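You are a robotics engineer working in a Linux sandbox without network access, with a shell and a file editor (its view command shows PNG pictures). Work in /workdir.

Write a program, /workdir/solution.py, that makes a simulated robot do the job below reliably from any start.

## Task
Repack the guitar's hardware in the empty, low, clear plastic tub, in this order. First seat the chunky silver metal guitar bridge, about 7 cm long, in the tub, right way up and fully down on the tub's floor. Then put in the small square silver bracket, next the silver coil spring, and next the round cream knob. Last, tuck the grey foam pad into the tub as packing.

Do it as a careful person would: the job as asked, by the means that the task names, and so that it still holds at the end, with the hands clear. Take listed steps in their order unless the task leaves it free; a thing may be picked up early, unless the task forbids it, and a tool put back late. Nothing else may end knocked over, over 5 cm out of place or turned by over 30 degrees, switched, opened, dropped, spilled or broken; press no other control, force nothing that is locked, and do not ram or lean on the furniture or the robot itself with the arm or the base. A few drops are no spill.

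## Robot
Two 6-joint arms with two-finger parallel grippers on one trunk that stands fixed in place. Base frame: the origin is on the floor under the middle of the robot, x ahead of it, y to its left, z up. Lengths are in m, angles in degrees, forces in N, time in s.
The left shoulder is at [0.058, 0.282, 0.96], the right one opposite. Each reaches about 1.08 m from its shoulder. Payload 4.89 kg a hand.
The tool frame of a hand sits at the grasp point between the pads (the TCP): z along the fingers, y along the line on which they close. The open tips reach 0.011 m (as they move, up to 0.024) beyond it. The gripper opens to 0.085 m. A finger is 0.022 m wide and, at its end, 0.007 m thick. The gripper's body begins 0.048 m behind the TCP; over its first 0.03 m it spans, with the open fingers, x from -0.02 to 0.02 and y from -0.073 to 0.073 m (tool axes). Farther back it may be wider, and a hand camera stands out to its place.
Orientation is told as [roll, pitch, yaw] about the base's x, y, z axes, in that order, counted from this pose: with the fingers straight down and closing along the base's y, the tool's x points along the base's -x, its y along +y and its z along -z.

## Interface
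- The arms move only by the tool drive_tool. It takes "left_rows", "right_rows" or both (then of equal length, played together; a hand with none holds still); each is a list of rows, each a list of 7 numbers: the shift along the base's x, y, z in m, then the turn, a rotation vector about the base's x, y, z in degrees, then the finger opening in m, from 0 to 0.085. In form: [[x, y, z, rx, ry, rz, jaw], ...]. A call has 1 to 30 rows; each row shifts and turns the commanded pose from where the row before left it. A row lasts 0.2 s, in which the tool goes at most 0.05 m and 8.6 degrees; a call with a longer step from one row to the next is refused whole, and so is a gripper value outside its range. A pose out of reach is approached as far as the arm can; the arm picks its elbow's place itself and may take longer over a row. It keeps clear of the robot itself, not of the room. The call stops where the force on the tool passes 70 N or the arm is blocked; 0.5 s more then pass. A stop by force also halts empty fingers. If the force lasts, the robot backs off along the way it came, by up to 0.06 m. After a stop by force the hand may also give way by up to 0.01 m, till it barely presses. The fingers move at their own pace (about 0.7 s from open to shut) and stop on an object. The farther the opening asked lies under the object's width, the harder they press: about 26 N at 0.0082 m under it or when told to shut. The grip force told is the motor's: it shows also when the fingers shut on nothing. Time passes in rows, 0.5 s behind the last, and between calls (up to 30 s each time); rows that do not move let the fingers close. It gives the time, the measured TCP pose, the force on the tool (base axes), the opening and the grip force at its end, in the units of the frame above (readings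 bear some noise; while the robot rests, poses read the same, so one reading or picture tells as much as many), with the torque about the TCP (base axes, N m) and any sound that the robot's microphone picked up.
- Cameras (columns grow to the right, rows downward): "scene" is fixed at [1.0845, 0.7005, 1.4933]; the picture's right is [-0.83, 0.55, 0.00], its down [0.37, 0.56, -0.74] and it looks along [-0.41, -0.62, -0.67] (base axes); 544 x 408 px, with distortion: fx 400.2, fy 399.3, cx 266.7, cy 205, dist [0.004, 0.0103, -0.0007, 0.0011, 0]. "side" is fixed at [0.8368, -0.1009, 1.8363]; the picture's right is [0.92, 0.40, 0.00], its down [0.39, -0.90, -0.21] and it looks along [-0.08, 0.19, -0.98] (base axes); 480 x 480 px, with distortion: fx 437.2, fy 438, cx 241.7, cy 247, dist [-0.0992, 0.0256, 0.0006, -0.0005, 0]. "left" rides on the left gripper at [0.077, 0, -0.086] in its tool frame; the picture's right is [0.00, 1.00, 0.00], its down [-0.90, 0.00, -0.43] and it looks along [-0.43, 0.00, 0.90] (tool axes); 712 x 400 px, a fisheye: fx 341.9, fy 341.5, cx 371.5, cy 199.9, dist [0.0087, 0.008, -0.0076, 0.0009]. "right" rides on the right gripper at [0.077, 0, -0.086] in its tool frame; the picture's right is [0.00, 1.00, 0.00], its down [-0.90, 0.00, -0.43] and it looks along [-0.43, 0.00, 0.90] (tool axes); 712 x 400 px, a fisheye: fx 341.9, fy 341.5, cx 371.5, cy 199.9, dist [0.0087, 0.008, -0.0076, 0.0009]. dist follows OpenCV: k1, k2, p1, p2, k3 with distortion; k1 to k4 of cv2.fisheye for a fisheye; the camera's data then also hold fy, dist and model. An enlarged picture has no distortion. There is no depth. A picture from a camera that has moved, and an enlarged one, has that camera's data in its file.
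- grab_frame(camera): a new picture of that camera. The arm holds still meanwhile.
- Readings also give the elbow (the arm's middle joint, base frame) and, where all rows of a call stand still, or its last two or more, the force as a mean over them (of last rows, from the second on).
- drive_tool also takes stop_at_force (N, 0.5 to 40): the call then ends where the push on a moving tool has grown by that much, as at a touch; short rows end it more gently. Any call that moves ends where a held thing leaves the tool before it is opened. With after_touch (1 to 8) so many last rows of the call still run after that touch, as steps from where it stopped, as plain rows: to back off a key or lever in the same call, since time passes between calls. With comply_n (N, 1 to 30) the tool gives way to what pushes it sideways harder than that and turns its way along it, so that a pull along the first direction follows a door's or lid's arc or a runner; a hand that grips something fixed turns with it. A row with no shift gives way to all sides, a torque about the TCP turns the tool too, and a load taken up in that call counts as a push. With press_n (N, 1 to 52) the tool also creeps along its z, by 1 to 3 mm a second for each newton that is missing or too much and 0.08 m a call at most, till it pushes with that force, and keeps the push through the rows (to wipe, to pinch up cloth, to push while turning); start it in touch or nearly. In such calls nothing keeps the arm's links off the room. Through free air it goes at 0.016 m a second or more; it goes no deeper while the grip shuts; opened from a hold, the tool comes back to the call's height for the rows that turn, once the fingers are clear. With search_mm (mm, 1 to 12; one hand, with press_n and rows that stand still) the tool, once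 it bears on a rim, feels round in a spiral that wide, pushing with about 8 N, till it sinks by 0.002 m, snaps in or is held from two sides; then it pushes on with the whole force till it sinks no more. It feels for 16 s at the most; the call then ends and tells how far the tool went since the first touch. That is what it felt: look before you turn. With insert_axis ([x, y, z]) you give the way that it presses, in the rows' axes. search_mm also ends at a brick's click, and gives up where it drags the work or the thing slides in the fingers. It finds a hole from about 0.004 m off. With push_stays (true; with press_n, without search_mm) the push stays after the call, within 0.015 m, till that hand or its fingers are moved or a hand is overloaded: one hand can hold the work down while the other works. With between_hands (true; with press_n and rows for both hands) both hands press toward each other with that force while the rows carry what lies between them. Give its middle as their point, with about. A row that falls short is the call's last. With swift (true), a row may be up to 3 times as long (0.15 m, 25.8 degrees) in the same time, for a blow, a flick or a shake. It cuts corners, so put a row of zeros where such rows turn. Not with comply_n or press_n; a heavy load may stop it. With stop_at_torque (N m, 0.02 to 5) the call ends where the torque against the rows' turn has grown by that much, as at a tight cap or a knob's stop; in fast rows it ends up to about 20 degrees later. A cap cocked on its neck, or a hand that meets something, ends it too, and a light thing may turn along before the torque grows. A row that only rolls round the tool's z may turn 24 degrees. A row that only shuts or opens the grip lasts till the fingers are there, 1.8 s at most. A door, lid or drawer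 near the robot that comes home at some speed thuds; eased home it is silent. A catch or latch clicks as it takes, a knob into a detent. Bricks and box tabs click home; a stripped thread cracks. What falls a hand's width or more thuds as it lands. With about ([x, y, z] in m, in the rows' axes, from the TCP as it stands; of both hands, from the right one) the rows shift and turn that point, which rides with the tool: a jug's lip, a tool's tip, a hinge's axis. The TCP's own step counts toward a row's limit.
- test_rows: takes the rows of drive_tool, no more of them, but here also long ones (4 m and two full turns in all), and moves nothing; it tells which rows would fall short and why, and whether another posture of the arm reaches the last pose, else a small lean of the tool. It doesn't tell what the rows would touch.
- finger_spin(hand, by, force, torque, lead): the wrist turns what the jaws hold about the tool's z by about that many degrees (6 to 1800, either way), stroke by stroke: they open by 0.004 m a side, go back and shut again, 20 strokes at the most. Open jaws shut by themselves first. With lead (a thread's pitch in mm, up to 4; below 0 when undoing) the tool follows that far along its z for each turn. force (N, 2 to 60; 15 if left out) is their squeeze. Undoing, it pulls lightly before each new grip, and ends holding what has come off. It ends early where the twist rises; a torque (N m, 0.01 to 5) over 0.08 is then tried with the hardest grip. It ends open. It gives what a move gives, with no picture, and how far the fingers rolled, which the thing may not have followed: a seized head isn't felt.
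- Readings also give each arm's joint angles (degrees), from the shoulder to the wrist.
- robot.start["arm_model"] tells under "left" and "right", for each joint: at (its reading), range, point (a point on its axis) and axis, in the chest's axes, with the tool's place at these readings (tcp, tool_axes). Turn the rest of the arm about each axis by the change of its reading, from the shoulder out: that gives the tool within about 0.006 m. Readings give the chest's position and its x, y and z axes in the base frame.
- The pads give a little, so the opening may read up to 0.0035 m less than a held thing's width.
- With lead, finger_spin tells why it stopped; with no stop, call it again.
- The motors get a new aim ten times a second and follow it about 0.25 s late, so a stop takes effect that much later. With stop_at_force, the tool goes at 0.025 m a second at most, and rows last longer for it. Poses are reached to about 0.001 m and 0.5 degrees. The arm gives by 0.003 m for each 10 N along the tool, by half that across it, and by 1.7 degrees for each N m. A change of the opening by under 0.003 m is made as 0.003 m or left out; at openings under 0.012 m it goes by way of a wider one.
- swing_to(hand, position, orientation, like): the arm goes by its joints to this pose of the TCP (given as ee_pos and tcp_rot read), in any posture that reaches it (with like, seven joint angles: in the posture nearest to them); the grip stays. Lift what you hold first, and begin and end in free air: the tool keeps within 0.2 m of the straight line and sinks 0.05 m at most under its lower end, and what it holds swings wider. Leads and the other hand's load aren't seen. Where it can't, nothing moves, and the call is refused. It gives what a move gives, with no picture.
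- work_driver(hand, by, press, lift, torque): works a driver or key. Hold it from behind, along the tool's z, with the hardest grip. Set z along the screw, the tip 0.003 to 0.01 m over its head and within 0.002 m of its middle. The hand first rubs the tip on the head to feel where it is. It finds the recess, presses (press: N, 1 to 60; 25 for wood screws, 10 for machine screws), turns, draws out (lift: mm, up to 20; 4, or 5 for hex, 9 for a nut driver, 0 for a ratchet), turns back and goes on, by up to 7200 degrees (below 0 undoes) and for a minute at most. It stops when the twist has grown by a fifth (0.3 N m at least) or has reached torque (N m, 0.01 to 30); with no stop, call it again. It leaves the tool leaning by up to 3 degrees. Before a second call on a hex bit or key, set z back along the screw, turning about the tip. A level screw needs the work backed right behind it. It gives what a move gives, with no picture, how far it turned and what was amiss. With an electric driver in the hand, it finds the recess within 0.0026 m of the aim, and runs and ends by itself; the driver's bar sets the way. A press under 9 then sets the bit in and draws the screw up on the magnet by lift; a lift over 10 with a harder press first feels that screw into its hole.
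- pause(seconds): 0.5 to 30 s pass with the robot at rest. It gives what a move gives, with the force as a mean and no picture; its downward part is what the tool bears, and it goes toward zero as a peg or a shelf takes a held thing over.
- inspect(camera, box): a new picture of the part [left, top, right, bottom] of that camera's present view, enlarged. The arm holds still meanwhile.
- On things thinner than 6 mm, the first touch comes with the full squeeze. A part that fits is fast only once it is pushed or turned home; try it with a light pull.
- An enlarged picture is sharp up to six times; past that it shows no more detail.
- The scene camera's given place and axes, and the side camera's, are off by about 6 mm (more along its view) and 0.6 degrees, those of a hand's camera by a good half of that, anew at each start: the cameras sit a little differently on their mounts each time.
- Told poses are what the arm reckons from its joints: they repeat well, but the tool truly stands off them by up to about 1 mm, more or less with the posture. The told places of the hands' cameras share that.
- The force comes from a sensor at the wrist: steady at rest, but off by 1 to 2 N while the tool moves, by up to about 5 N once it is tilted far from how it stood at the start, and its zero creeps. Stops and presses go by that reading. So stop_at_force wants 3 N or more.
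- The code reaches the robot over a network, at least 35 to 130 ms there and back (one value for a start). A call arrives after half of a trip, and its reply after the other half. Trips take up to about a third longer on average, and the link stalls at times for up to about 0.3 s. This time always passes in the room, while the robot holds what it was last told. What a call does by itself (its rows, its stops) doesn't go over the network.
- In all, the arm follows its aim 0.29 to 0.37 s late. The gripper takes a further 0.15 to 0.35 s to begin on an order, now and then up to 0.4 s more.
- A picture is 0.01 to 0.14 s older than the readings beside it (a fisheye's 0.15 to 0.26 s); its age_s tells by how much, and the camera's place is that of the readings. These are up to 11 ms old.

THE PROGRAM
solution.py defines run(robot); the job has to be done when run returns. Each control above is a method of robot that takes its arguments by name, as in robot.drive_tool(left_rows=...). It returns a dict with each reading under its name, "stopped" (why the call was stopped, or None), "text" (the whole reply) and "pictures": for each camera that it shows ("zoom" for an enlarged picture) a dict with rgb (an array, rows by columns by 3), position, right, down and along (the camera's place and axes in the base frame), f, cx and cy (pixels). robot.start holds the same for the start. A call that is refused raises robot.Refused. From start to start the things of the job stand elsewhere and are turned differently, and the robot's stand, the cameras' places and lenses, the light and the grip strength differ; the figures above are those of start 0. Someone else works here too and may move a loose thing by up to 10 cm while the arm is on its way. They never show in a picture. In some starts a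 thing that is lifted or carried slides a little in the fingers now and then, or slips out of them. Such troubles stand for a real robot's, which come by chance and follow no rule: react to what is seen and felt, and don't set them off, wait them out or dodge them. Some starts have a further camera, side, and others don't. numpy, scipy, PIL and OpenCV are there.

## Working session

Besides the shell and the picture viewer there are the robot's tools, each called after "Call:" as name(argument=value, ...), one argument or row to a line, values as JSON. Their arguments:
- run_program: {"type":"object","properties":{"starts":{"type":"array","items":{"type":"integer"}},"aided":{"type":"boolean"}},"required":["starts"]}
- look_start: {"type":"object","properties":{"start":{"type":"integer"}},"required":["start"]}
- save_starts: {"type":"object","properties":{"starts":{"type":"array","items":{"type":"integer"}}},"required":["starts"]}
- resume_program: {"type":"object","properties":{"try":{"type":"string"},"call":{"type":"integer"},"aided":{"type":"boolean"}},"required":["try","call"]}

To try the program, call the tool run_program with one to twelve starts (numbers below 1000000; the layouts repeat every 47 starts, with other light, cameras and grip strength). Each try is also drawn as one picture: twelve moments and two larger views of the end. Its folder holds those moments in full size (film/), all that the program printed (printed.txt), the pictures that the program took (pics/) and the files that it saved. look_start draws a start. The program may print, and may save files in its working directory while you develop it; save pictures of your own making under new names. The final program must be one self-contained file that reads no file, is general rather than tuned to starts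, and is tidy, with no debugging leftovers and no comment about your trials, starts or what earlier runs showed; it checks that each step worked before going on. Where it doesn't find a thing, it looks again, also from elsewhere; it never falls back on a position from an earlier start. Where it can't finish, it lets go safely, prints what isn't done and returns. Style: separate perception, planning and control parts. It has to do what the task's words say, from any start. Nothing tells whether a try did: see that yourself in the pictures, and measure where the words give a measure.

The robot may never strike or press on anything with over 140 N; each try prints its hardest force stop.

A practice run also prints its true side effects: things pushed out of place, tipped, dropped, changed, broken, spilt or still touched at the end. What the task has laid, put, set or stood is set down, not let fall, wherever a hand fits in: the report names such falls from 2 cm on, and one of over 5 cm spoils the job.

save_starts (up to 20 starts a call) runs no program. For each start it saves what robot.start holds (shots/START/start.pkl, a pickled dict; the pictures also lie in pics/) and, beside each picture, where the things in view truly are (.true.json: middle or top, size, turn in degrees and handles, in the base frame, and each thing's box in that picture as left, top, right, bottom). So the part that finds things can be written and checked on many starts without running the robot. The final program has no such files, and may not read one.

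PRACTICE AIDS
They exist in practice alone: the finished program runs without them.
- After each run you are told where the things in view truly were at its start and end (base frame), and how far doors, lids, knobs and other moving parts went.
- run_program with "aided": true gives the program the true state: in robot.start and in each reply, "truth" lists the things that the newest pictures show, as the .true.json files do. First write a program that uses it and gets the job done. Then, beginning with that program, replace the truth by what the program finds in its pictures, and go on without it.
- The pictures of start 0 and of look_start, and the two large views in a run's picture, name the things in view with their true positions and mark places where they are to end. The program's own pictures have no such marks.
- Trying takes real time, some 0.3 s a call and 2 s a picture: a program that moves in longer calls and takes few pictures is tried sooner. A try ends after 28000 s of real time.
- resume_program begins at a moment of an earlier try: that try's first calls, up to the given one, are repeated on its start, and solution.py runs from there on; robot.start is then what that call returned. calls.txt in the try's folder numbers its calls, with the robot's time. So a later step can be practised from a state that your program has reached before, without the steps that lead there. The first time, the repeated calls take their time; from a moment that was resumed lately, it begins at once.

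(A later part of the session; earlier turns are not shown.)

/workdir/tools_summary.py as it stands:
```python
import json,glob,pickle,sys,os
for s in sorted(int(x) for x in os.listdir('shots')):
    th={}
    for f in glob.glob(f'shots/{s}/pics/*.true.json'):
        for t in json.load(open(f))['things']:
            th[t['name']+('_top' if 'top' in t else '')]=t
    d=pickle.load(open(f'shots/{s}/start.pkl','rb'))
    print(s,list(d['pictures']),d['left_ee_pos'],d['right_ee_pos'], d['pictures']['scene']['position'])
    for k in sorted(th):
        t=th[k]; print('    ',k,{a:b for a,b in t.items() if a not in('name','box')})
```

```bash
cd /workdir; mkdir -p dev view; mv tools_summary.py dev/; cat > dev/sum2.py <<'E'
import json,glob,pickle,sys,os
import numpy as np
names=set()
for s in sorted(int(x) for x in os.listdir('shots')):
    th={}
    for f in glob.glob(f'shots/{s}/pics/*.true.json'):
        for t in json.load(open(f))['things']:
            if 'top' in t: continue
            th[t['name']]=t
    d=pickle.load(open(f'shots/{s}/start.pkl','rb'))
    names|=set(th)
    o=f"{s:3d} {len(d['pictures'])} "
    for k in ['clear hardware tub','guitar bridge','jack bracket','tremolo spring','control knob','grey foam cleaning pad']:
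        if k in th:
            t=th[k]; o+=f"| {t['centre'][0]:.2f} {t['centre'][1]:5.2f} {t['centre'][2]:.3f} {t.get('tilt','')} "
        else: o+='| ---- '
    o+=str([k for k in th if k not in ['clear hardware tub','guitar bridge','jack bracket','tremolo spring','control knob','grey foam cleaning pad']])
    print(o)
print(names)
E
python3 dev/sum2.py
python3 - <<'E'
import cv2,numpy as np
for k in range(2):
    ims=[cv2.imread(f'/workdir/shots/{s}/pics/000_scene.png') for s in range(k*12,k*12+12)]
    ims=[cv2.resize(i,(544,408)) for i in ims]
    cv2.imwrite(f'/workdir/view/scene{k}.png',np.vstack([np.hstack(ims[i*3:i*3+3]) for i in range(4)]))
E
```

```text
  0 4 | 0.85 -0.05 0.824 0 | 0.81 -0.18 0.811 0 | 0.86 -0.27 0.802 0 | 0.93  0.12 0.804 0 | 0.82  0.32 0.806 0 | 0.94  0.41 0.814  []
  1 4 | 0.91 -0.24 0.824 0 | 0.89 -0.38 0.811 0 | 0.82 -0.40 0.802 0 | 1.02 -0.29 0.804 0 | 1.02 -0.21 0.806 0 | 0.91  0.13 0.814  []
  2 4 | 0.94  0.16 0.824 0 | 1.03 -0.05 0.811 0 | 0.79  0.03 0.802 0 | 0.96  0.25 0.804 0 | 0.95  0.40 0.806 0 | 0.93  0.34 0.814  []
  3 4 | 0.90 -0.21 0.824 0 | 0.94 -0.43 0.811 0 | 0.81 -0.09 0.802 0 | 0.95 -0.01 0.804 0 | 0.94  0.05 0.806 0 | 0.89  0.13 0.814  []
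  4 4 | 0.91 -0.17 0.824 0 | 0.91 -0.29 0.811 0 | 0.83 -0.39 0.802 0 | 0.95 -0.05 0.804 0 | 0.99  0.01 0.806 0 | 0.84 -0.02 0.814  []
  5 4 | 0.84 -0.24 0.824 0 | 0.94 -0.38 0.811 0 | 1.01 -0.29 0.802 0 | 0.96 -0.26 0.804 0 | 1.02 -0.05 0.806 0 | 0.83  0.17 0.814  ['nine volt battery']
  6 4 | 0.98  0.11 0.824 0 | 0.76  0.01 0.811 0 | 0.83 -0.02 0.802 0 | 0.83  0.27 0.804 0 | 0.80  0.08 0.806 0 | 0.87  0.45 0.814  ['nine volt battery']
  7 4 | 0.92 -0.09 0.824 0 | 0.85 -0.27 0.811 0 | 0.92  0.00 0.802 0 | 1.00 -0.11 0.804 0 | 0.80  0.22 0.806 0 | 0.82  0.00 0.814  ['nine volt battery']
  8 4 | 0.92 -0.08 0.824 0 | 0.86 -0.27 0.811 0 | 0.77 -0.32 0.802 0 | 0.74  0.15 0.804 0 | 0.80  0.28 0.806 0 | 0.91  0.33 0.814  ['nine volt battery']
  9 4 | 0.76 -0.14 0.824 0 | 0.95 -0.23 0.811 0 | 0.82 -0.40 0.802 0 | 0.77  0.12 0.804 0 | 0.74 -0.26 0.806 0 | 0.77  0.22 0.814  []
 10 4 | 0.79 -0.11 0.824 0 | 0.81 -0.24 0.811 0 | 0.70 -0.34 0.802 0 | 0.81  0.06 0.804 0 | 0.83  0.10 0.806 0 | 0.84  0.20 0.814  ['nine volt battery']
 11 4 | 0.95 -0.15 0.824 0 | 0.80 -0.18 0.811 0 | 0.77 -0.00 0.802 0 | 0.94  0.08 0.804 0 | 0.89 -0.25 0.806 0 | 0.88  0.25 0.814  ['nine volt battery', 'rubber stamp']
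 12 4 | 0.89 -0.25 0.824 0 | 0.75 -0.31 0.811 0 | 0.99 -0.17 0.802 0 | 0.93  0.12 0.804 0 | 0.76  0.06 0.806 0 | 0.79  0.16 0.814  []
 13 4 | 0.88  0.10 0.824 0 | 0.80 -0.02 0.811 0 | 0.79  0.18 0.802 0 | 1.00  0.28 0.804 0 | 0.93  0.27 0.806 0 | 1.00  0.41 0.814  ['nine volt battery']
 14 4 | 0.95  0.02 0.824 0 | 0.78 -0.09 0.811 0 | 0.93 -0.09 0.802 0 | 0.95  0.20 0.804 0 | 0.93  0.26 0.806 0 | 0.85  0.32 0.814  []
 15 4 | 0.81 -0.24 0.824 0 | 0.98 -0.42 0.811 0 | 0.91 -0.38 0.802 0 | 0.96 -0.29 0.804 0 | 0.95  0.01 0.806 0 | 0.91  0.12 0.814  ['nine volt battery']
 16 4 | 0.91  0.07 0.824 0 | 0.81 -0.04 0.811 0 | 0.70  0.12 0.802 0 | 0.92  0.35 0.804 0 | 0.70  0.17 0.806 0 | 0.74  0.51 0.814  ['nine volt battery']
 17 4 | 1.00 -0.08 0.824 0 | 0.84 -0.21 0.811 0 | 0.88 -0.28 0.802 0 | 0.89 -0.09 0.804 0 | 0.77 -0.07 0.806 0 | 0.82 -0.00 0.814  []
 18 4 | 0.92  0.17 0.824 0 | 0.98  0.03 0.811 0 | 0.75  0.14 0.802 0 | 0.78  0.02 0.804 0 | 0.82 -0.03 0.806 0 | 0.82  0.41 0.814  []
 19 4 | 0.90 -0.07 0.824 0 | 0.74 -0.19 0.811 0 | 0.88 -0.19 0.802 0 | 0.79  0.01 0.804 0 | 0.74 -0.00 0.806 0 | 0.79  0.09 0.814  []
 20 4 | 0.84  0.04 0.824 0 | 0.91 -0.15 0.811 0 | 0.97  0.07 0.802 0 | 0.92  0.24 0.804 0 | 0.74  0.33 0.806 0 | 0.93  0.46 0.814  ['nine volt battery']
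 21 4 | 0.85  0.05 0.824 0 | 0.84 -0.07 0.811 0 | 0.84 -0.17 0.802 0 | 1.00 -0.00 0.804 0 | 0.90  0.37 0.806 0 | 0.81  0.45 0.814  []
 22 4 | 0.97  0.02 0.824 0 | 0.85 -0.08 0.811 0 | 0.92  0.21 0.802 0 | 0.83  0.41 0.804 0 | 0.82  0.35 0.806 0 | 0.98  0.14 0.814  []
 23 4 | 0.73 -0.03 0.824 0 | 0.85 -0.12 0.811 0 | 0.71 -0.24 0.802 0 | 0.72  0.23 0.804 0 | 0.74  0.30 0.806 0 | 0.73  0.39 0.814  []
 24 4 | 0.86  0.06 0.824 0 | 0.89 -0.13 0.811 0 | 0.90 -0.26 0.802 0 | 0.96  0.24 0.804 0 | 0.79 -0.11 0.806 0 | 0.80  0.42 0.814  []
 25 4 | 0.94  0.01 0.824 0 | 0.83 -0.17 0.811 0 | 0.89 -0.24 0.802 0 | 0.79 -0.06 0.804 0 | 0.76  0.31 0.806 0 | 0.76  0.23 0.814  []
 26 4 | 0.88 -0.02 0.824 0 | 0.94 -0.20 0.811 0 | 0.78 -0.13 0.802 0 | 0.86  0.14 0.804 0 | 0.90  0.21 0.806 0 | 0.79  0.17 0.814  ['nine volt battery']
 27 4 | 0.90 -0.01 0.824 0 | 0.98 -0.14 0.811 0 | 0.77  0.01 0.802 0 | 0.89  0.16 0.804 0 | 0.80 -0.06 0.806 0 | 0.85  0.33 0.814  []
 28 4 | 0.81  0.09 0.824 0 | 0.76 -0.08 0.811 0 | 0.75 -0.01 0.802 0 | 0.92  0.18 0.804 0 | 0.85  0.44 0.806 0 | 0.75  0.51 0.814  ['nine volt battery']
 29 4 | 0.83 -0.05 0.824 0 | 0.89 -0.17 0.811 0 | 0.92 -0.09 0.802 0 | 1.04  0.04 0.804 0 | 0.98  0.18 0.806 0 | 0.85  0.17 0.814  []
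 30 4 | 0.79  0.07 0.824 0 | 0.86 -0.18 0.811 0 | 0.75 -0.11 0.802 0 | 0.88  0.03 0.804 0 | 0.90  0.11 0.806 0 | 0.94  0.24 0.814  ['nine volt battery']
 31 4 | 0.95 -0.13 0.824 0 | 0.77 -0.20 0.811 0 | 0.78 -0.34 0.802 0 | 0.97  0.14 0.804 0 | 0.79  0.21 0.806 0 | 0.86  0.09 0.814  ['nine volt battery']
 32 4 | 0.82 -0.02 0.824 0 | 0.89 -0.15 0.811 0 | 0.95 -0.17 0.802 0 | 0.94  0.07 0.804 0 | 0.89  0.14 0.806 0 | 0.89  0.21 0.814  ['nine volt battery']
 33 4 | 0.81 -0.17 0.824 0 | 0.81 -0.36 0.811 0 | 0.83 -0.29 0.802 0 | 0.95 -0.36 0.804 0 | 0.91  0.07 0.806 0 | 0.85  0.12 0.814  ['nine volt battery']
 34 4 | 1.02 -0.08 0.824 0 | 0.79 -0.17 0.811 0 | 0.82 -0.25 0.802 0 | 0.96 -0.26 0.804 0 | 0.82  0.14 0.806 0 | 1.03  0.15 0.814  []
 35 4 | 0.97 -0.13 0.824 0 | 0.78 -0.22 0.811 0 | 0.94 -0.03 0.802 0 | 0.86 -0.01 0.804 0 | 0.89  0.24 0.806 0 | 0.86  0.31 0.814  ['nine volt battery']
 36 4 | 0.95  0.04 0.824 0 | 0.76 -0.09 0.811 0 | 0.90 -0.08 0.802 0 | 0.91  0.38 0.804 0 | 0.81  0.33 0.806 0 | 0.70  0.11 0.814  ['nine volt battery']
 37 4 | 0.84 -0.13 0.824 0 | 0.96 -0.24 0.811 0 | 0.75 -0.20 0.802 0 | 1.00 -0.14 0.804 0 | 0.79  0.04 0.806 0 | 0.83  0.31 0.814  ['nine volt battery']
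 38 4 | 0.95  0.01 0.824 0 | 1.01 -0.17 0.811 0 | 0.86 -0.02 0.802 0 | 0.82 -0.10 0.804 0 | 0.82  0.08 0.806 0 | 0.81  0.20 0.814  []
 39 4 | 0.93 -0.34 0.824 0 | 0.79 -0.38 0.811 0 | 0.79 -0.49 0.802 0 | 0.97 -0.19 0.804 0 | 0.83  0.02 0.806 0 | 0.80 -0.06 0.814  ['nine volt battery']
 40 4 | 0.99  0.05 0.824 0 | 0.97 -0.08 0.811 0 | 0.90 -0.30 0.802 0 | 0.97  0.31 0.804 0 | 0.83  0.31 0.806 0 | 0.80  0.09 0.814  []
 41 4 | 0.95  0.01 0.824 0 | 0.89 -0.13 0.811 0 | 0.91  0.10 0.802 0 | 0.85  0.01 0.804 0 | 0.93  0.22 0.806 0 | 0.80  0.38 0.814  ['nine volt battery']
 42 4 | 0.82  0.04 0.824 0 | 0.79 -0.15 0.811 0 | 0.75  0.05 0.802 0 | 0.86  0.19 0.804 0 | 0.87 -0.13 0.806 0 | 0.95  0.40 0.814  []
 43 4 | 1.00 -0.21 0.824 0 | 0.99 -0.33 0.811 0 | 0.83 -0.19 0.802 0 | 0.95  0.06 0.804 0 | 0.86  0.01 0.806 0 | 0.84  0.26 0.814  []
 44 4 | 0.83 -0.01 0.824 0 | 0.76 -0.27 0.811 0 | 0.73 -0.06 0.802 0 | 0.84  0.21 0.804 0 | 0.70 -0.10 0.806 0 | 0.71  0.11 0.814  []
 45 4 | 0.86  0.20 0.824 0 | 0.84  0.04 0.811 0 | 0.77  0.03 0.802 0 | 0.96  0.39 0.804 0 | 0.90  0.42 0.806 0 | 0.80  0.33 0.814  []
 46 4 | 0.97 -0.19 0.824 0 | 0.90 -0.32 0.811 0 | 0.88 -0.09 0.802 0 | 0.85  0.07 0.804 0 | 0.88  0.17 0.806 0 | 0.81 -0.03 0.814  []
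 47 4 | 0.85 -0.05 0.824 0 | 0.81 -0.18 0.811 0 | 0.86 -0.27 0.802 0 | 0.93  0.12 0.804 0 | 0.82  0.32 0.806 0 | 0.94  0.41 0.814  []
 48 4 | 0.91 -0.24 0.824 0 | 0.89 -0.38 0.811 0 | 0.82 -0.40 0.802 0 | 1.02 -0.29 0.804 0 | 1.02 -0.21 0.806 0 | 0.91  0.13 0.814  []
 49 4 | 0.94  0.16 0.824 0 | 1.03 -0.05 0.811 0 | 0.79  0.03 0.802 0 | 0.96  0.25 0.804 0 | 0.95  0.40 0.806 0 | 0.93  0.34 0.814  []
 50 4 | 0.90 -0.21 0.824 0 | 0.94 -0.43 0.811 0 | 0.81 -0.09 0.802 0 | 0.95 -0.01 0.804 0 | 0.94  0.05 0.806 0 | 0.89  0.13 0.814  ['nine volt battery']
 51 4 | 0.91 -0.17 0.824 0 | 0.91 -0.29 0.811 0 | 0.83 -0.39 0.802 0 | 0.95 -0.05 0.804 0 | 0.99  0.01 0.806 0 | 0.84 -0.02 0.814  []
 52 4 | 0.84 -0.24 0.824 0 | 0.94 -0.38 0.811 0 | 1.01 -0.29 0.802 0 | 0.96 -0.26 0.804 0 | 1.02 -0.05 0.806 0 | 0.83  0.17 0.814  ['nine volt battery']
 53 4 | 0.98  0.11 0.824 0 | 0.76  0.01 0.811 0 | 0.83 -0.02 0.802 0 | 0.83  0.27 0.804 0 | 0.80  0.08 0.806 0 | 0.87  0.45 0.814  []
 54 4 | 0.92 -0.09 0.824 0 | 0.85 -0.27 0.811 0 | 0.92  0.00 0.802 0 | 1.00 -0.11 0.804 0 | 0.80  0.22 0.806 0 | 0.82  0.00 0.814  []
 55 4 | 0.92 -0.08 0.824 0 | 0.86 -0.27 0.811 0 | 0.77 -0.32 0.802 0 | 0.74  0.15 0.804 0 | 0.80  0.28 0.806 0 | 0.91  0.33 0.814  []
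 56 4 | 0.76 -0.14 0.824 0 | 0.95 -0.23 0.811 0 | 0.82 -0.40 0.802 0 | 0.77  0.12 0.804 0 | 0.74 -0.26 0.806 0 | 0.77  0.22 0.814  ['nine volt battery']
 57 4 | 0.79 -0.11 0.824 0 | 0.81 -0.24 0.811 0 | 0.70 -0.34 0.802 0 | 0.81  0.06 0.804 0 | 0.83  0.10 0.806 0 | 0.84  0.20 0.814  []
 58 4 | 0.95 -0.15 0.824 0 | 0.80 -0.18 0.811 0 | 0.77 -0.00 0.802 0 | 0.94  0.08 0.804 0 | 0.89 -0.25 0.806 0 | 0.88  0.25 0.814  []
 59 4 | 0.89 -0.25 0.824 0 | 0.75 -0.31 0.811 0 | 0.99 -0.17 0.802 0 | 0.93  0.12 0.804 0 | 0.76  0.06 0.806 0 | 0.79  0.16 0.814  []
{'clear hardware tub', 'rubber stamp', 'grey foam cleaning pad', 'jack bracket', 'nine volt battery', 'guitar bridge', 'tremolo spring', 'control knob'}
```

View /workdir/view/scene0.png

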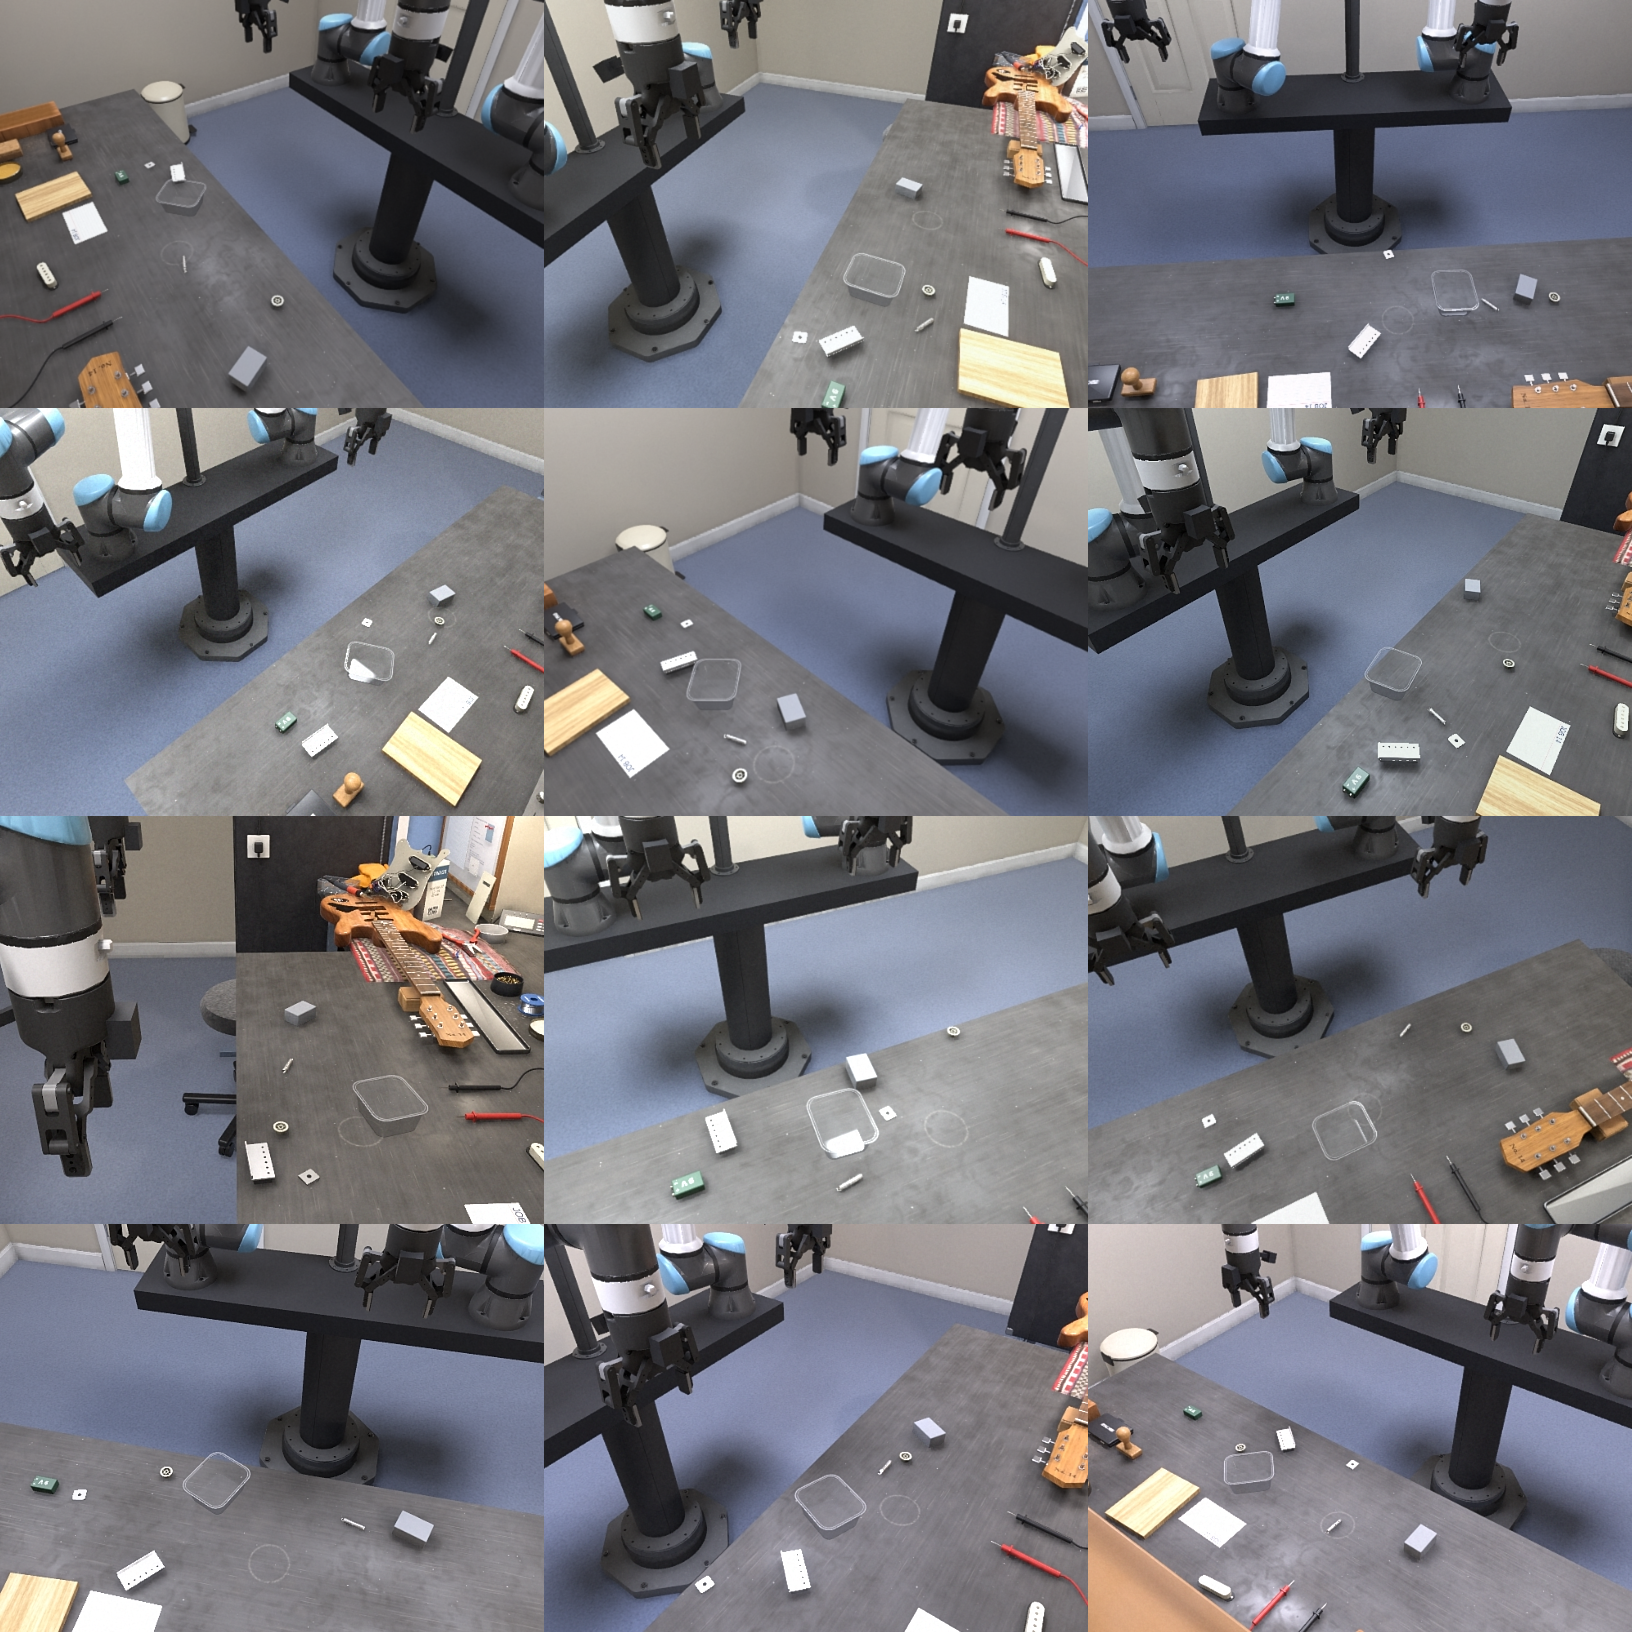

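View /workdir/view/scene1.png

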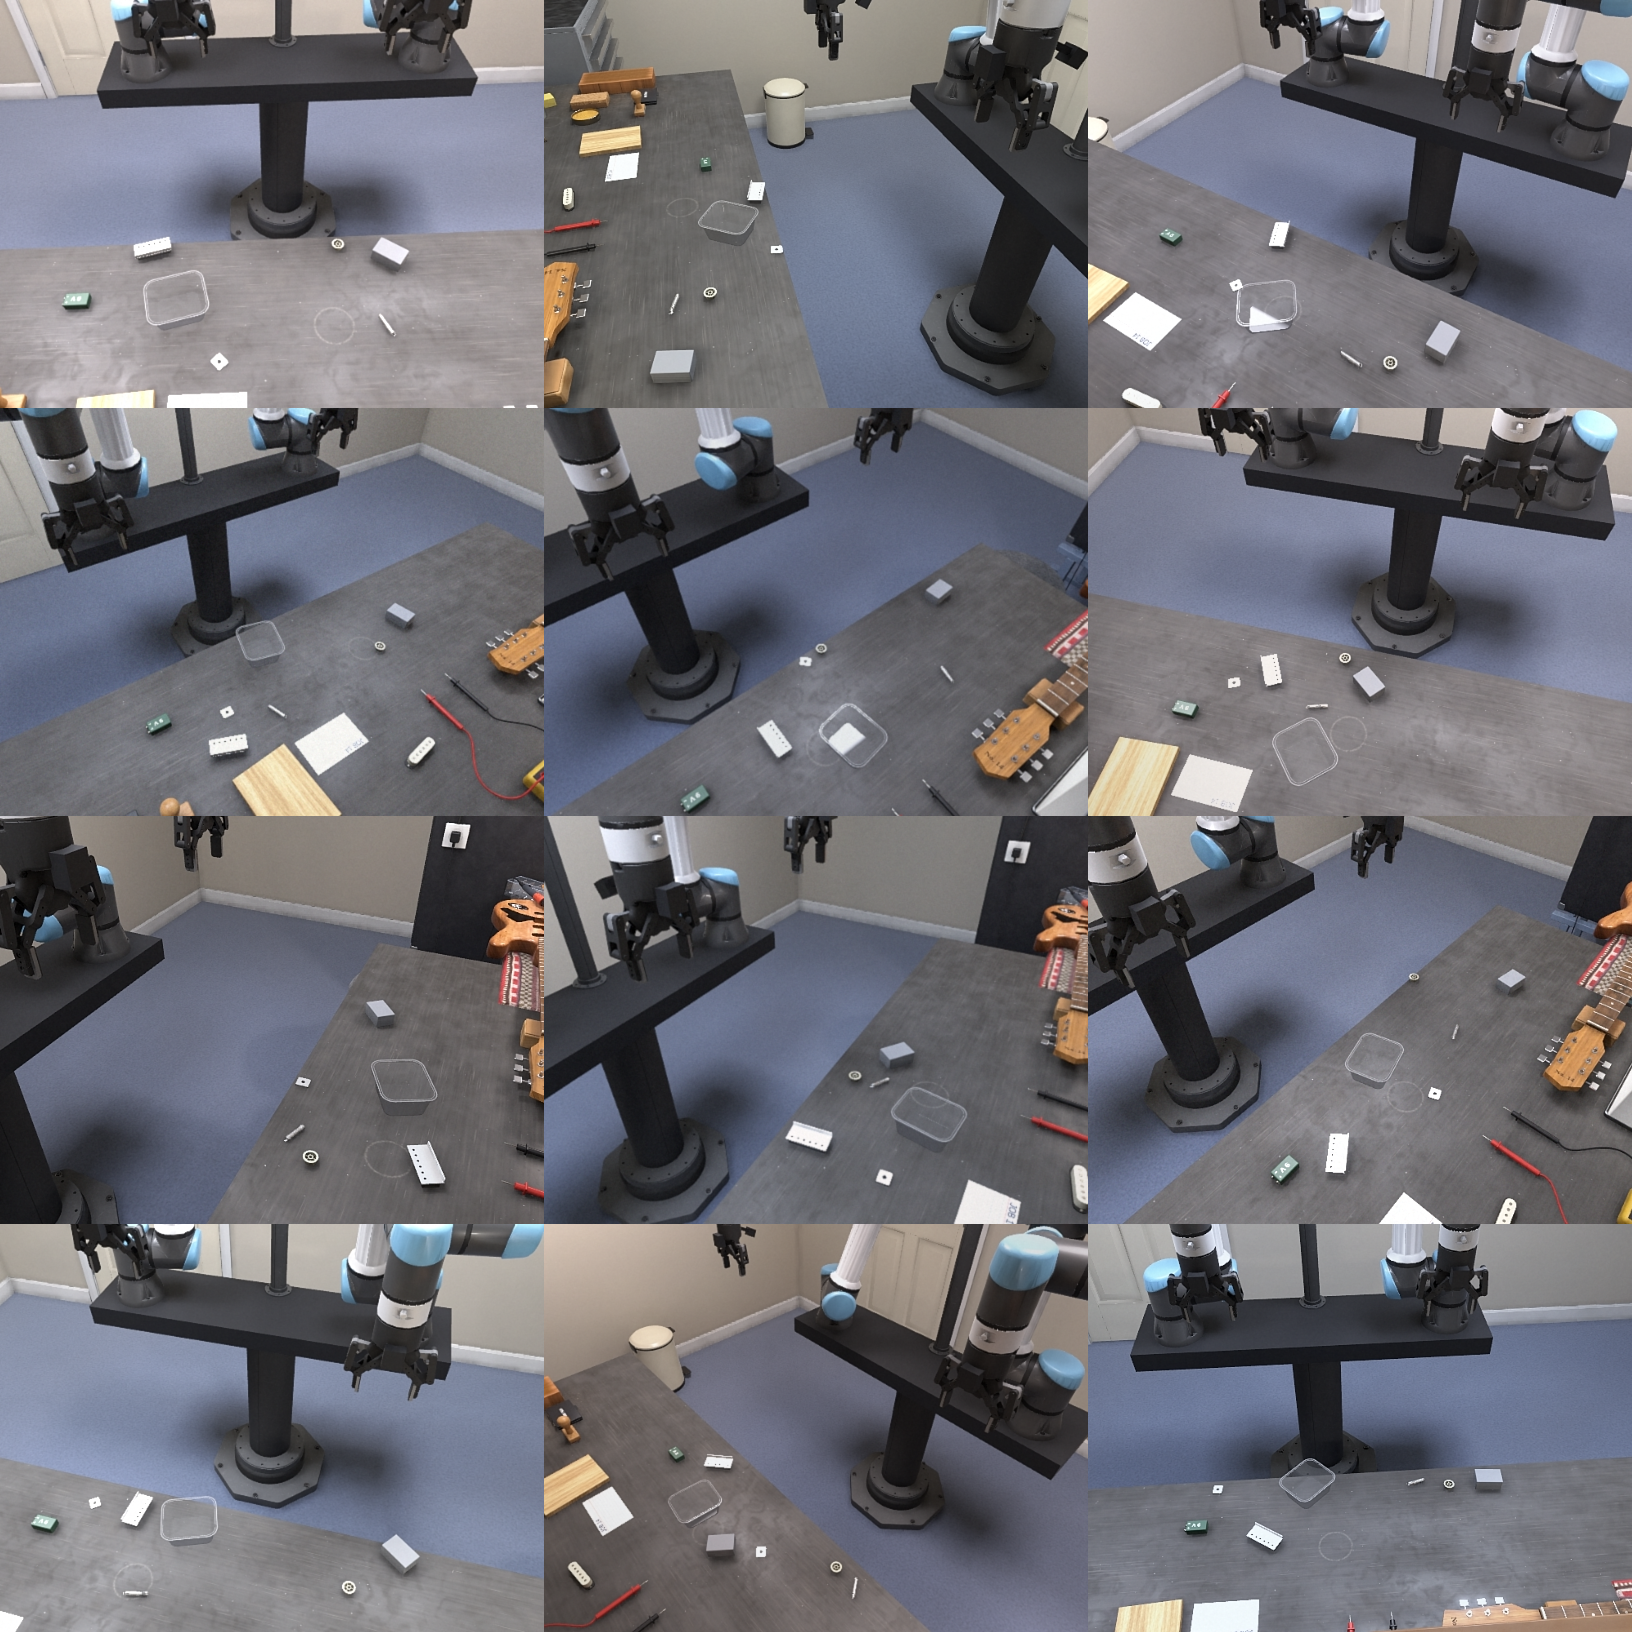

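```bash
cd /workdir; cat > dev/common.py <<'E'
import json,glob,pickle,os
import numpy as np
NAMES={'clear hardware tub':'tub','guitar bridge':'bridge','jack bracket':'bracket','tremolo spring':'spring','control knob':'knob','grey foam cleaning pad':'pad'}
def truth(s):
    th={}
    for f in glob.glob(f'/workdir/shots/{s}/pics/*.true.json'):
        for t in json.load(open(f))['things']:
            if 'top' in t: continue
            th[NAMES.get(t['name'],t['name'])]=t
    return th
def start(s): return pickle.load(open(f'/workdir/shots/{s}/start.pkl','rb'))
E
cat > dev/reach.py <<'E'
from common import *
def tilt(p,side,z):
    d=np.hypot(p[0]-0.06,p[1]-side*0.42); r=np.sqrt(d*d-0.134**2)
    for t in range(0,80):
        a=np.radians(t)
        wr=r-0.242*np.sin(a)-0.1*np.cos(a); wz=z+0.242*np.cos(a)-0.1*np.sin(a)-0.96
        if np.hypot(wr,wz)<0.812: return t
    return 99
for s in range(47):
    th=truth(s); o=f'{s:2d} '
    for k in NAMES.values():
        c=th[k]['centre']; o+=f"| {k} L{tilt(c,1,0.815):2d} R{tilt(c,-1,0.815):2d} "
    print(o)
for s in range(4):
    d=start(s)
    for h in('left','right'):
        m=d['arm_model'][h]; P=np.array(m['point']+[m['tcp']]); print(np.round(np.linalg.norm(np.diff(P,axis=0),axis=1),4), d['text'].split('chest')[1:])
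E
cd dev; python3 reach.py
```

```text
 0 | tub L 2 R 0 | bridge L11 R 0 | bracket L42 R 0 | spring L 1 R30 | knob L 0 R44 | pad L 0 R99 
 1 | tub L99 R 0 | bridge L99 R 0 | bracket L99 R 0 | spring L99 R14 | knob L99 R16 | pad L 0 R26 
 2 | tub L 1 R42 | bridge L99 R36 | bracket L 0 R 0 | spring L 0 R99 | knob L 0 R99 | pad L 0 R99 
 3 | tub L39 R 0 | bridge L99 R 0 | bracket L 0 R 0 | spring L19 R17 | knob L 8 R20 | pad L 0 R21 
 4 | tub L31 R 0 | bridge L99 R 0 | bracket L99 R 0 | spring L23 R11 | knob L26 R29 | pad L 0 R 0 
 5 | tub L28 R 0 | bridge L99 R 0 | bracket L99 R11 | spring L99 R 0 | knob L47 R30 | pad L 0 R13 
 6 | tub L13 R44 | bridge L 0 R 0 | bracket L 0 R 0 | spring L 0 R31 | knob L 0 R 0 | pad L 0 R99 
 7 | tub L22 R 2 | bridge L37 R 0 | bracket L 9 R10 | spring L99 R20 | knob L 0 R16 | pad L 0 R 0 
 8 | tub L21 R 2 | bridge L46 R 0 | bracket L30 R 0 | spring L 0 R 0 | knob L 0 R28 | pad L 0 R99 
 9 | tub L 0 R 0 | bridge L99 R 0 | bracket L99 R 0 | spring L 0 R 0 | knob L10 R 0 | pad L 0 R10 
10 | tub L 0 R 0 | bridge L20 R 0 | bracket L19 R 0 | spring L 0 R 0 | knob L 0 R 4 | pad L 0 R19 
11 | tub L43 R 3 | bridge L 9 R 0 | bracket L 0 R 0 | spring L 7 R25 | knob L47 R 0 | pad L 0 R42 
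12 | tub L47 R 0 | bridge L24 R 0 | bracket L99 R11 | spring L 2 R31 | knob L 0 R 0 | pad L 0 R 4 
13 | tub L 0 R14 | bridge L 0 R 0 | bracket L 0 R 8 | spring L 8 R99 | knob L 0 R99 | pad L 6 R99 
14 | tub L16 R20 | bridge L 0 R 0 | bracket L23 R 4 | spring L 2 R99 | knob L 0 R99 | pad L 0 R99 
15 | tub L21 R 0 | bridge L99 R 2 | bracket L99 R 0 | spring L99 R 0 | knob L17 R19 | pad L 0 R24 
16 | tub L 0 R16 | bridge L 0 R 0 | bracket L 0 R 0 | spring L 0 R99 | knob L 0 R 0 | pad L 0 R99 
17 | tub L48 R21 | bridge L22 R 0 | bracket L99 R 0 | spring L15 R 0 | knob L 0 R 0 | pad L 0 R 0 
18 | tub L 0 R35 | bridge L22 R30 | bracket L 0 R 0 | spring L 0 R 0 | knob L 0 R 0 | pad L 0 R99 
19 | tub L14 R 0 | bridge L 0 R 0 | bracket L28 R 0 | spring L 0 R 0 | knob L 0 R 0 | pad L 0 R 0 
20 | tub L 0 R 0 | bridge L30 R 0 | bracket L15 R33 | spring L 0 R99 | knob L 0 R24 | pad L 0 R99 
21 | tub L 0 R 1 | bridge L 2 R 0 | bracket L16 R 0 | spring L32 R31 | knob L 0 R99 | pad L 0 R99 
22 | tub L19 R24 | bridge L 4 R 0 | bracket L 0 R49 | spring L 0 R99 | knob L 0 R99 | pad L11 R99 
23 | tub L 0 R 0 | bridge L11 R 0 | bracket L 2 R 0 | spring L 0 R 3 | knob L 0 R19 | pad L 0 R42 
24 | tub L 0 R 4 | bridge L20 R 0 | bracket L99 R 0 | spring L 1 R99 | knob L 0 R 0 | pad L 0 R99 
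25 | tub L13 R17 | bridge L12 R 0 | bracket L45 R 0 | spring L 0 R 0 | knob L 0 R27 | pad L 0 R10 
26 | tub L 3 R 0 | bridge L99 R 0 | bracket L 0 R 0 | spring L 0 R16 | knob L 0 R40 | pad L 0 R 7 
27 | tub L 7 R 6 | bridge L99 R12 | bracket L 0 R 0 | spring L 0 R26 | knob L 0 R 0 | pad L 0 R99 
28 | tub L 0 R 0 | bridge L 0 R 0 | bracket L 0 R 0 | spring L 0 R37 | knob L 0 R99 | pad L 0 R99 
29 | tub L 0 R 0 | bridge L27 R 0 | bracket L23 R 2 | spring L43 R99 | knob L 8 R99 | pad L 0 R18 
30 | tub L 0 R 0 | bridge L21 R 0 | bracket L 0 R 0 | spring L 0 R 4 | knob L 0 R19 | pad L 0 R99 
31 | tub L39 R 5 | bridge L 6 R 0 | bracket L37 R 0 | spring L10 R99 | knob L 0 R13 | pad L 0 R 8 
32 | tub L 0 R 0 | bridge L24 R 0 | bracket L49 R 1 | spring L 8 R23 | knob L 0 R22 | pad L 0 R34 
33 | tub L11 R 0 | bridge L99 R 0 | bracket L39 R 0 | spring L99 R 0 | knob L 2 R17 | pad L 0 R10 
34 | tub L99 R28 | bridge L 6 R 0 | bracket L25 R 0 | spring L99 R 1 | knob L 0 R 7 | pad L23 R99 
35 | tub L46 R 9 | bridge L12 R 0 | bracket L19 R11 | spring L 0 R 0 | knob L 0 R43 | pad L 0 R99 
36 | tub L13 R21 | bridge L 0 R 0 | bracket L15 R 0 | spring L 0 R99 | knob L 0 R43 | pad L 0 R 0 
37 | tub L 9 R 0 | bridge L99 R 1 | bracket L 4 R 0 | spring L99 R16 | knob L 0 R 0 | pad L 0 R47 
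38 | tub L17 R19 | bridge L99 R17 | bracket L 0 R 0 | spring L 1 R 0 | knob L 0 R 0 | pad L 0 R14 
39 | tub L99 R 0 | bridge L99 R 0 | bracket L99 R 0 | spring L99 R 5 | knob L 0 R 0 | pad L 0 R 0 
40 | tub L24 R37 | bridge L34 R13 | bracket L99 R 0 | spring L 1 R99 | knob L 0 R46 | pad L 0 R 0 
41 | tub L16 R18 | bridge L22 R 0 | bracket L 0 R20 | spring L 0 R 0 | knob L 0 R99 | pad L 0 R99 
42 | tub L 0 R 0 | bridge L 3 R 0 | bracket L 0 R 0 | spring L 0 R25 | knob L16 R 0 | pad L 0 R99 
43 | tub L99 R11 | bridge L99 R 5 | bracket L17 R 0 | spring L10 R24 | knob L 0 R 0 | pad L 0 R33 
44 | tub L 0 R 0 | bridge L16 R 0 | bracket L 0 R 0 | spring L 0 R22 | knob L 0 R 0 | pad L 0 R 0 
45 | tub L 0 R24 | bridge L 0 R 0 | bracket L 0 R 0 | spring L 0 R99 | knob L 0 R99 | pad L 0 R43 
46 | tub L99 R 6 | bridge L99 R 0 | bracket L13 R 0 | spring L 0 R 4 | knob L 0 R25 | pad L 0 R 0 
[0.138  0.     0.4447 0.392  0.127  0.1414 0.142 ] [' position: [0.0001, -0.0001, 0.9601]\n', ' axes: [[1.0, -0.0002, 0.0], [0.0002, 1.0, 0.0], [0.0, 0.0, 1.0]]']
[0.138  0.     0.4447 0.392  0.1269 0.1415 0.142 ] [' position: [0.0001, -0.0001, 0.9601]\n', ' axes: [[1.0, -0.0002, 0.0], [0.0002, 1.0, 0.0], [0.0, 0.0, 1.0]]']
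[0.138  0.     0.4448 0.392  0.127  0.1414 0.142 ] [' position: [-0.0001, -0.0, 0.9599]\n', ' axes: [[1.0, -0.0002, 0.0], [0.0002, 1.0, 0.0], [0.0, 0.0, 1.0]]']
[0.1379 0.     0.4447 0.392  0.1271 0.1415 0.142 ] [' position: [-0.0001, -0.0, 0.9599]\n', ' axes: [[1.0, -0.0002, 0.0], [0.0002, 1.0, 0.0], [0.0, 0.0, 1.0]]']
[0.138  0.     0.4447 0.392  0.127  0.1414 0.142 ] [' position: [-0.0001, -0.0, 0.96]\n', ' axes: [[1.0, 0.0, 0.0], [0.0, 1.0, 0.0], [0.0, 0.0, 1.0]]']
[0.138  0.     0.4447 0.392  0.1271 0.1415 0.142 ] [' position: [-0.0001, -0.0, 0.96]\n', ' axes: [[1.0, 0.0, 0.0], [0.0, 1.0, 0.0], [0.0, 0.0, 1.0]]']
[0.138  0.     0.4448 0.3921 0.127  0.1414 0.142 ] [' position: [-0.0001, 0.0, 0.9602]\n', ' axes: [[1.0, -0.0002, 0.0], [0.0002, 1.0, 0.0], [0.0, 0.0, 1.0]]']
[0.138  0.     0.4447 0.3921 0.127  0.1415 0.142 ] [' position: [-0.0001, 0.0, 0.9602]\n', ' axes: [[1.0, -0.0002, 0.0], [0.0002, 1.0, 0.0], [0.0, 0.0, 1.0]]']
```

```bash
cd /workdir; cat > dev/explore_head.py <<'E'
import numpy as np, cv2, pickle
from scipy.spatial.transform import Rotation as Rot
R0=np.diag([-1.,1,-1])
NAMES={'clear hardware tub':'tub','guitar bridge':'bridge','jack bracket':'bracket','tremolo spring':'spring','control knob':'knob','grey foam cleaning pad':'pad'}
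def rz(a): return Rot.from_euler('z',a,degrees=True).as_matrix()
def ry(a): return Rot.from_euler('y',a,degrees=True).as_matrix()
def rx(a): return Rot.from_euler('x',a,degrees=True).as_matrix()
class X:
    def __init__(s,robot):
        s.r=robot; s.last=robot.start; s.jaw={'left':.085,'right':.085}; s.log=[]
        s.T={NAMES.get(t['name'],t['name']):t for t in robot.start.get('truth',[]) if 'top' not in t}
    def pose(s,h): return np.array(s.last[h+'_ee_pos']), Rot.from_euler('xyz',s.last[h+'_tcp_rot'],degrees=True).as_matrix()@R0
    def go(s,h,p,R=None,jaw=None,step=0.045,**kw):
        p0,Ra=s.pose(h); R=Ra if R is None else R
        if jaw is not None: s.jaw[h]=jaw
        d=np.array(p)-p0; w=Rot.from_matrix(R@Ra.T).as_rotvec(degrees=True)
        n=int(max(np.linalg.norm(d)/step,np.linalg.norm(w)/8))+1
        rows=[[*map(float,d/n),*map(float,w/n),s.jaw[h]]]*n
        for i in range(0,n,30): s.last=s.r.drive_tool(**{h+'_rows':rows[i:i+30]},**kw)
        print(h,'goal',np.round(p,4),'got',s.last[h+'_ee_pos'],s.last[h+'_tcp_rot'],s.last['stopped'],s.last[h+'_contact_force'],s.last[h+'_grip_width'],list(s.last.get('pictures',{})))
        return s.last
    def grab(s,c,tag=''):
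        r=s.r.grab_frame(camera=c); s.log.append((tag,c,r)); return r['pictures'][c]
    def zoom(s,c,box,tag=''):
        r=s.r.inspect(camera=c,box=[int(b) for b in box]); s.log.append((tag,c,r)); return r['pictures']['zoom']
    def save(s): pickle.dump(s.log,open('log.pkl','wb'))
def proj(pic,P):
    q=(np.atleast_2d(P)-pic['position'])@np.array([pic['right'],pic['down'],pic['along']]).T
    K=np.array([[pic['f'],0,pic['cx']],[0,pic.get('fy',pic['f']),pic['cy']],[0,0,1.]])
    if pic.get('model')=='fisheye': return cv2.fisheye.projectPoints(q[None].copy(),np.zeros(3),np.zeros(3),K,np.array(pic['dist'],float))[0][0]
    return cv2.projectPoints(q.copy(),np.zeros(3),np.zeros(3),K,np.array(pic.get('dist',np.zeros(5)),float))[0][:,0]
E
cat dev/explore_head.py > solution.py; cat >> solution.py <<'E'
def run(robot):
    x=X(robot)
    print(robot.start.keys()); print(robot.start['truth'])
    sc=robot.start['pictures']['scene']
    for k,hw in (('bridge',30),('tub',45),('bracket',20),('spring',20),('knob',20),('pad',30)):
        u=proj(sc,x.T[k]['centre'])[0]
        z=x.zoom('scene',[max(u[0]-hw,0),u[1]-hw,u[0]+hw,min(u[1]+hw,407)],k)
        print({a:(b if a!='rgb' else b.shape) for a,b in z.items()})
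    print(x.log[-1][2]['text'])
    for h,k in (('right','bridge'),('right','bracket'),('right','tub'),('left','knob'),('left','pad'),('left','spring')):
        c=np.array(x.T[k]['centre'])
        if h=='left' and k=='knob': x.go('right',[0.55,-0.35,1.05],R0)
        x.go(h,[c[0]-0.03,c[1],0.90],ry(-5)@R0)
        p=x.grab(h,k)
        u=proj(p,c)[0]; hw={'bridge':100,'tub':150,'pad':90}.get(k,60)
        z=x.zoom(h,[u[0]-hw,u[1]-hw,u[0]+hw,min(u[1]+hw,399)],k)
        print({a:(b if a!='rgb' else b.shape) for a,b in z.items()})
    print(x.last['text']); print(x.last.keys())
    x.save()
E
```

```text
(no output)
```

Call:
run_program(
  starts=[0],
  aided=true,
)

```text
start 0: the program ran to its end; ended at 18 s after 25 calls; force stops 0; side effects: none; picture: runs/004_start0/film.png
truly, at the start (base frame, m): guitar bridge middle [0.812, -0.177, 0.811], turned 72.0 degrees; clear hardware tub top [0.851, -0.054, 0.803], turned -44.0 degrees; jack bracket middle [0.86, -0.269, 0.802], turned 10.0 degrees; clear hardware tub middle [0.851, -0.054, 0.824], turned -48.0 degrees; tremolo spring middle [0.931, 0.123, 0.804], turned 69.0 degrees; control knob middle [0.818, 0.32, 0.806], turned -96.0 degrees; grey foam cleaning pad middle [0.94, 0.408, 0.814]
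truly, at the end (base frame, m): guitar bridge middle [0.812, -0.177, 0.811], turned 72.0 degrees; clear hardware tub top [0.851, -0.054, 0.803], turned -44.0 degrees; jack bracket middle [0.86, -0.269, 0.802], turned 10.0 degrees; clear hardware tub middle [0.851, -0.054, 0.824], turned -48.0 degrees; tremolo spring middle [0.931, 0.123, 0.804], turned 69.0 degrees; control knob middle [0.818, 0.32, 0.806], turned -96.0 degrees; grey foam cleaning pad middle [0.94, 0.408, 0.814]; red test probe middle [1.145, 0.1, 0.806], turned -90.0 degrees; black test probe middle [1.145, 0.18, 0.806], turned -90.0 degrees; third tuning peg middle [1.098, 0.317, 0.833], turned to 0.0 degrees (shut 0.0, open 360.0); third string post middle [1.129, 0.317, 0.857], turned to 0.0 degrees (shut 0.0, open 360.0); second tuning peg middle [1.099, 0.351, 0.833], turned to 0.0 degrees (shut 0.0, open 360.0); second string post middle [1.129, 0.351, 0.857], turned to 0.0 degrees (shut 0.0, open 360.0); cream spare pickup middle [1.19, -0.01, 0.807], turned -82.0 degrees; first tuning peg middle [1.099, 0.385, 0.833], turned to 0.0 degrees (shut 0.0, open 360.0); sixth string post middle [1.171, 0.317, 0.857], turned to -0.0 degrees (shut 0.0, open 360.0)
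truly, parts that move: ink pad lid turns from 0 (shut) to 115 (open) degrees: -0 at the start, -0 to -0 on the way, -0 at the end; third tuning peg turns from 0 (shut) to 360 (open) degrees: 0 at the start, 0 to 0 on the way, 0 at the end; second tuning peg turns from 0 (shut) to 360 (open) degrees: 0 at the start, 0 to 0 on the way, 0 at the end; first tuning peg turns from 0 (shut) to 360 (open) degrees: 0 at the start, 0 to 0 on the way, 0 at the end; third string post turns from 0 (shut) to 360 (open) degrees: 0 at the start, 0 to 0 on the way, 0 at the end; second string post turns from 0 (shut) to 360 (open) degrees: 0 at the start, 0 to 0 on the way, 0 at the end; first string post turns from 0 (shut) to 360 (open) degrees: 0 at the start, 0 to 0 on the way, 0 at the end; sixth string post turns from 0 (shut) to 360 (open) degrees: -0 at the start, -0 to -0 on the way, -0 at the end
  5.000e-04, -8.601e-01]), 'f': 681.4, 'cx': 362.7, 'cy': 265.5, 'age_s': 0.165, 'rgb': (712, 712, 3)}
right goal [ 0.55 -0.35  1.05] got [0.5498, -0.3513, 1.0506] [0.3, -0.4, 0.1] None [-0.3, 0.0, 0.1] 0.0851 []
left goal [0.788 0.32  0.9  ] got [0.7881, 0.3199, 0.899] [0.0, -4.9, -0.1] None [-0.3, 0.2, -0.7] 0.0851 []
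{'position': array([0.7036, 0.3209, 0.979 ]), 'right': array([0.0012, 1.    , 0.0021]), 'down': array([ 0.8604, -0.0022,  0.5096]), 'along': array([ 0.5096,  0.0012, -0.8605]), 'f': 1977.2, 'cx': 370.9, 'cy': 258.3, 'age_s': 0.243, 'rgb': (712, 712, 3)}
left goal [0.91  0.408 0.9  ] got [0.9097, 0.4078, 0.9011] [0.0, -4.9, -0.1] None [-0.5, 0.0, 0.3] 0.0851 []
{'position': array([0.8253, 0.409 , 0.9802]), 'right': array([0.001, 1.   , 0.002]), 'down': array([ 0.8605, -0.0019,  0.5095]), 'along': array([ 0.5095,  0.0013, -0.8605]), 'f': 1272.9, 'cx': 366.1, 'cy': 256.9, 'age_s': 0.253, 'rgb': (712, 712, 3)}
left goal [0.901 0.123 0.9  ] got [0.9025, 0.1241, 0.8994] [0.0, -5.1, 0.0] None [-0.5, 0.3, -0.1] 0.0851 []
{'position': array([0.8182, 0.1253, 0.9788]), 'right': array([9.0e-04, 1.0e+00, 1.9e-03]), 'down': array([ 0.8604, -0.0017,  0.5096]), 'along': array([ 0.5096,  0.0013, -0.8604]), 'f': 1977.2, 'cx': 383.2, 'cy': 276.8, 'age_s': 0.248, 'rgb': (712, 712, 3)}
time: 17.8
left_ee_pos: [0.9025, 0.1241, 0.8994]
left_tcp_rot: [0.0, -5.1, 0.0]
left_contact_force: [-0.5, 0.3, -0.1]
left_torque: [-0.06, -0.08, 0.01]
left_grip_width: 0.0851
left_finger_force: 0.0
left_joint angles: [11.0, 61.1, 0.0, 33.8, 99.9, 91.0, 10.9]
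left_elbow: [0.4241, 0.3421, 1.165]
right_ee_pos: [0.5501, -0.3504, 1.0506]
right_tcp_rot: [0.1, -0.2, 0.1]
right_contact_force: [0.3, 0.1, -0.1]
right_torque: [-0.01, 0.05, -0.01]
right_grip_width: 0.0851
right_finger_force: 0.0
right_joint angles: [-7.7, -0.7, 0.0, 104.3, 103.8, 89.9, -7.8]
right_elbow: [0.056, -0.4121, 1.3851]
left joints allow a turn about the tool's z of: [180.0, -160.0]
chest position: [0.0001, -0.0001, 0.9601]
chest axes: [[1.0, 0.0, 0.0], [0.0, 1.0, 0.0], [0.0, 0.0, 1.0]]
dict_keys(['stopped', 'text', 'time', 'left_ee_pos', 'left_tcp_rot', 'left_contact_force', 'left_torque', 'left_grip_width', 'left_finger_force', 'left_joint angles', 'left_elbow', 'right_ee_pos', 'right_tcp_rot', 'right_contact_force', 'right_torque', 'right_grip_width', 'right_finger_force', 'right_joint angles', 'right_elbow', "left joints allow a turn about the tool's z of", 'chest position', 'chest axes', 'truth', 'pictures'])
```

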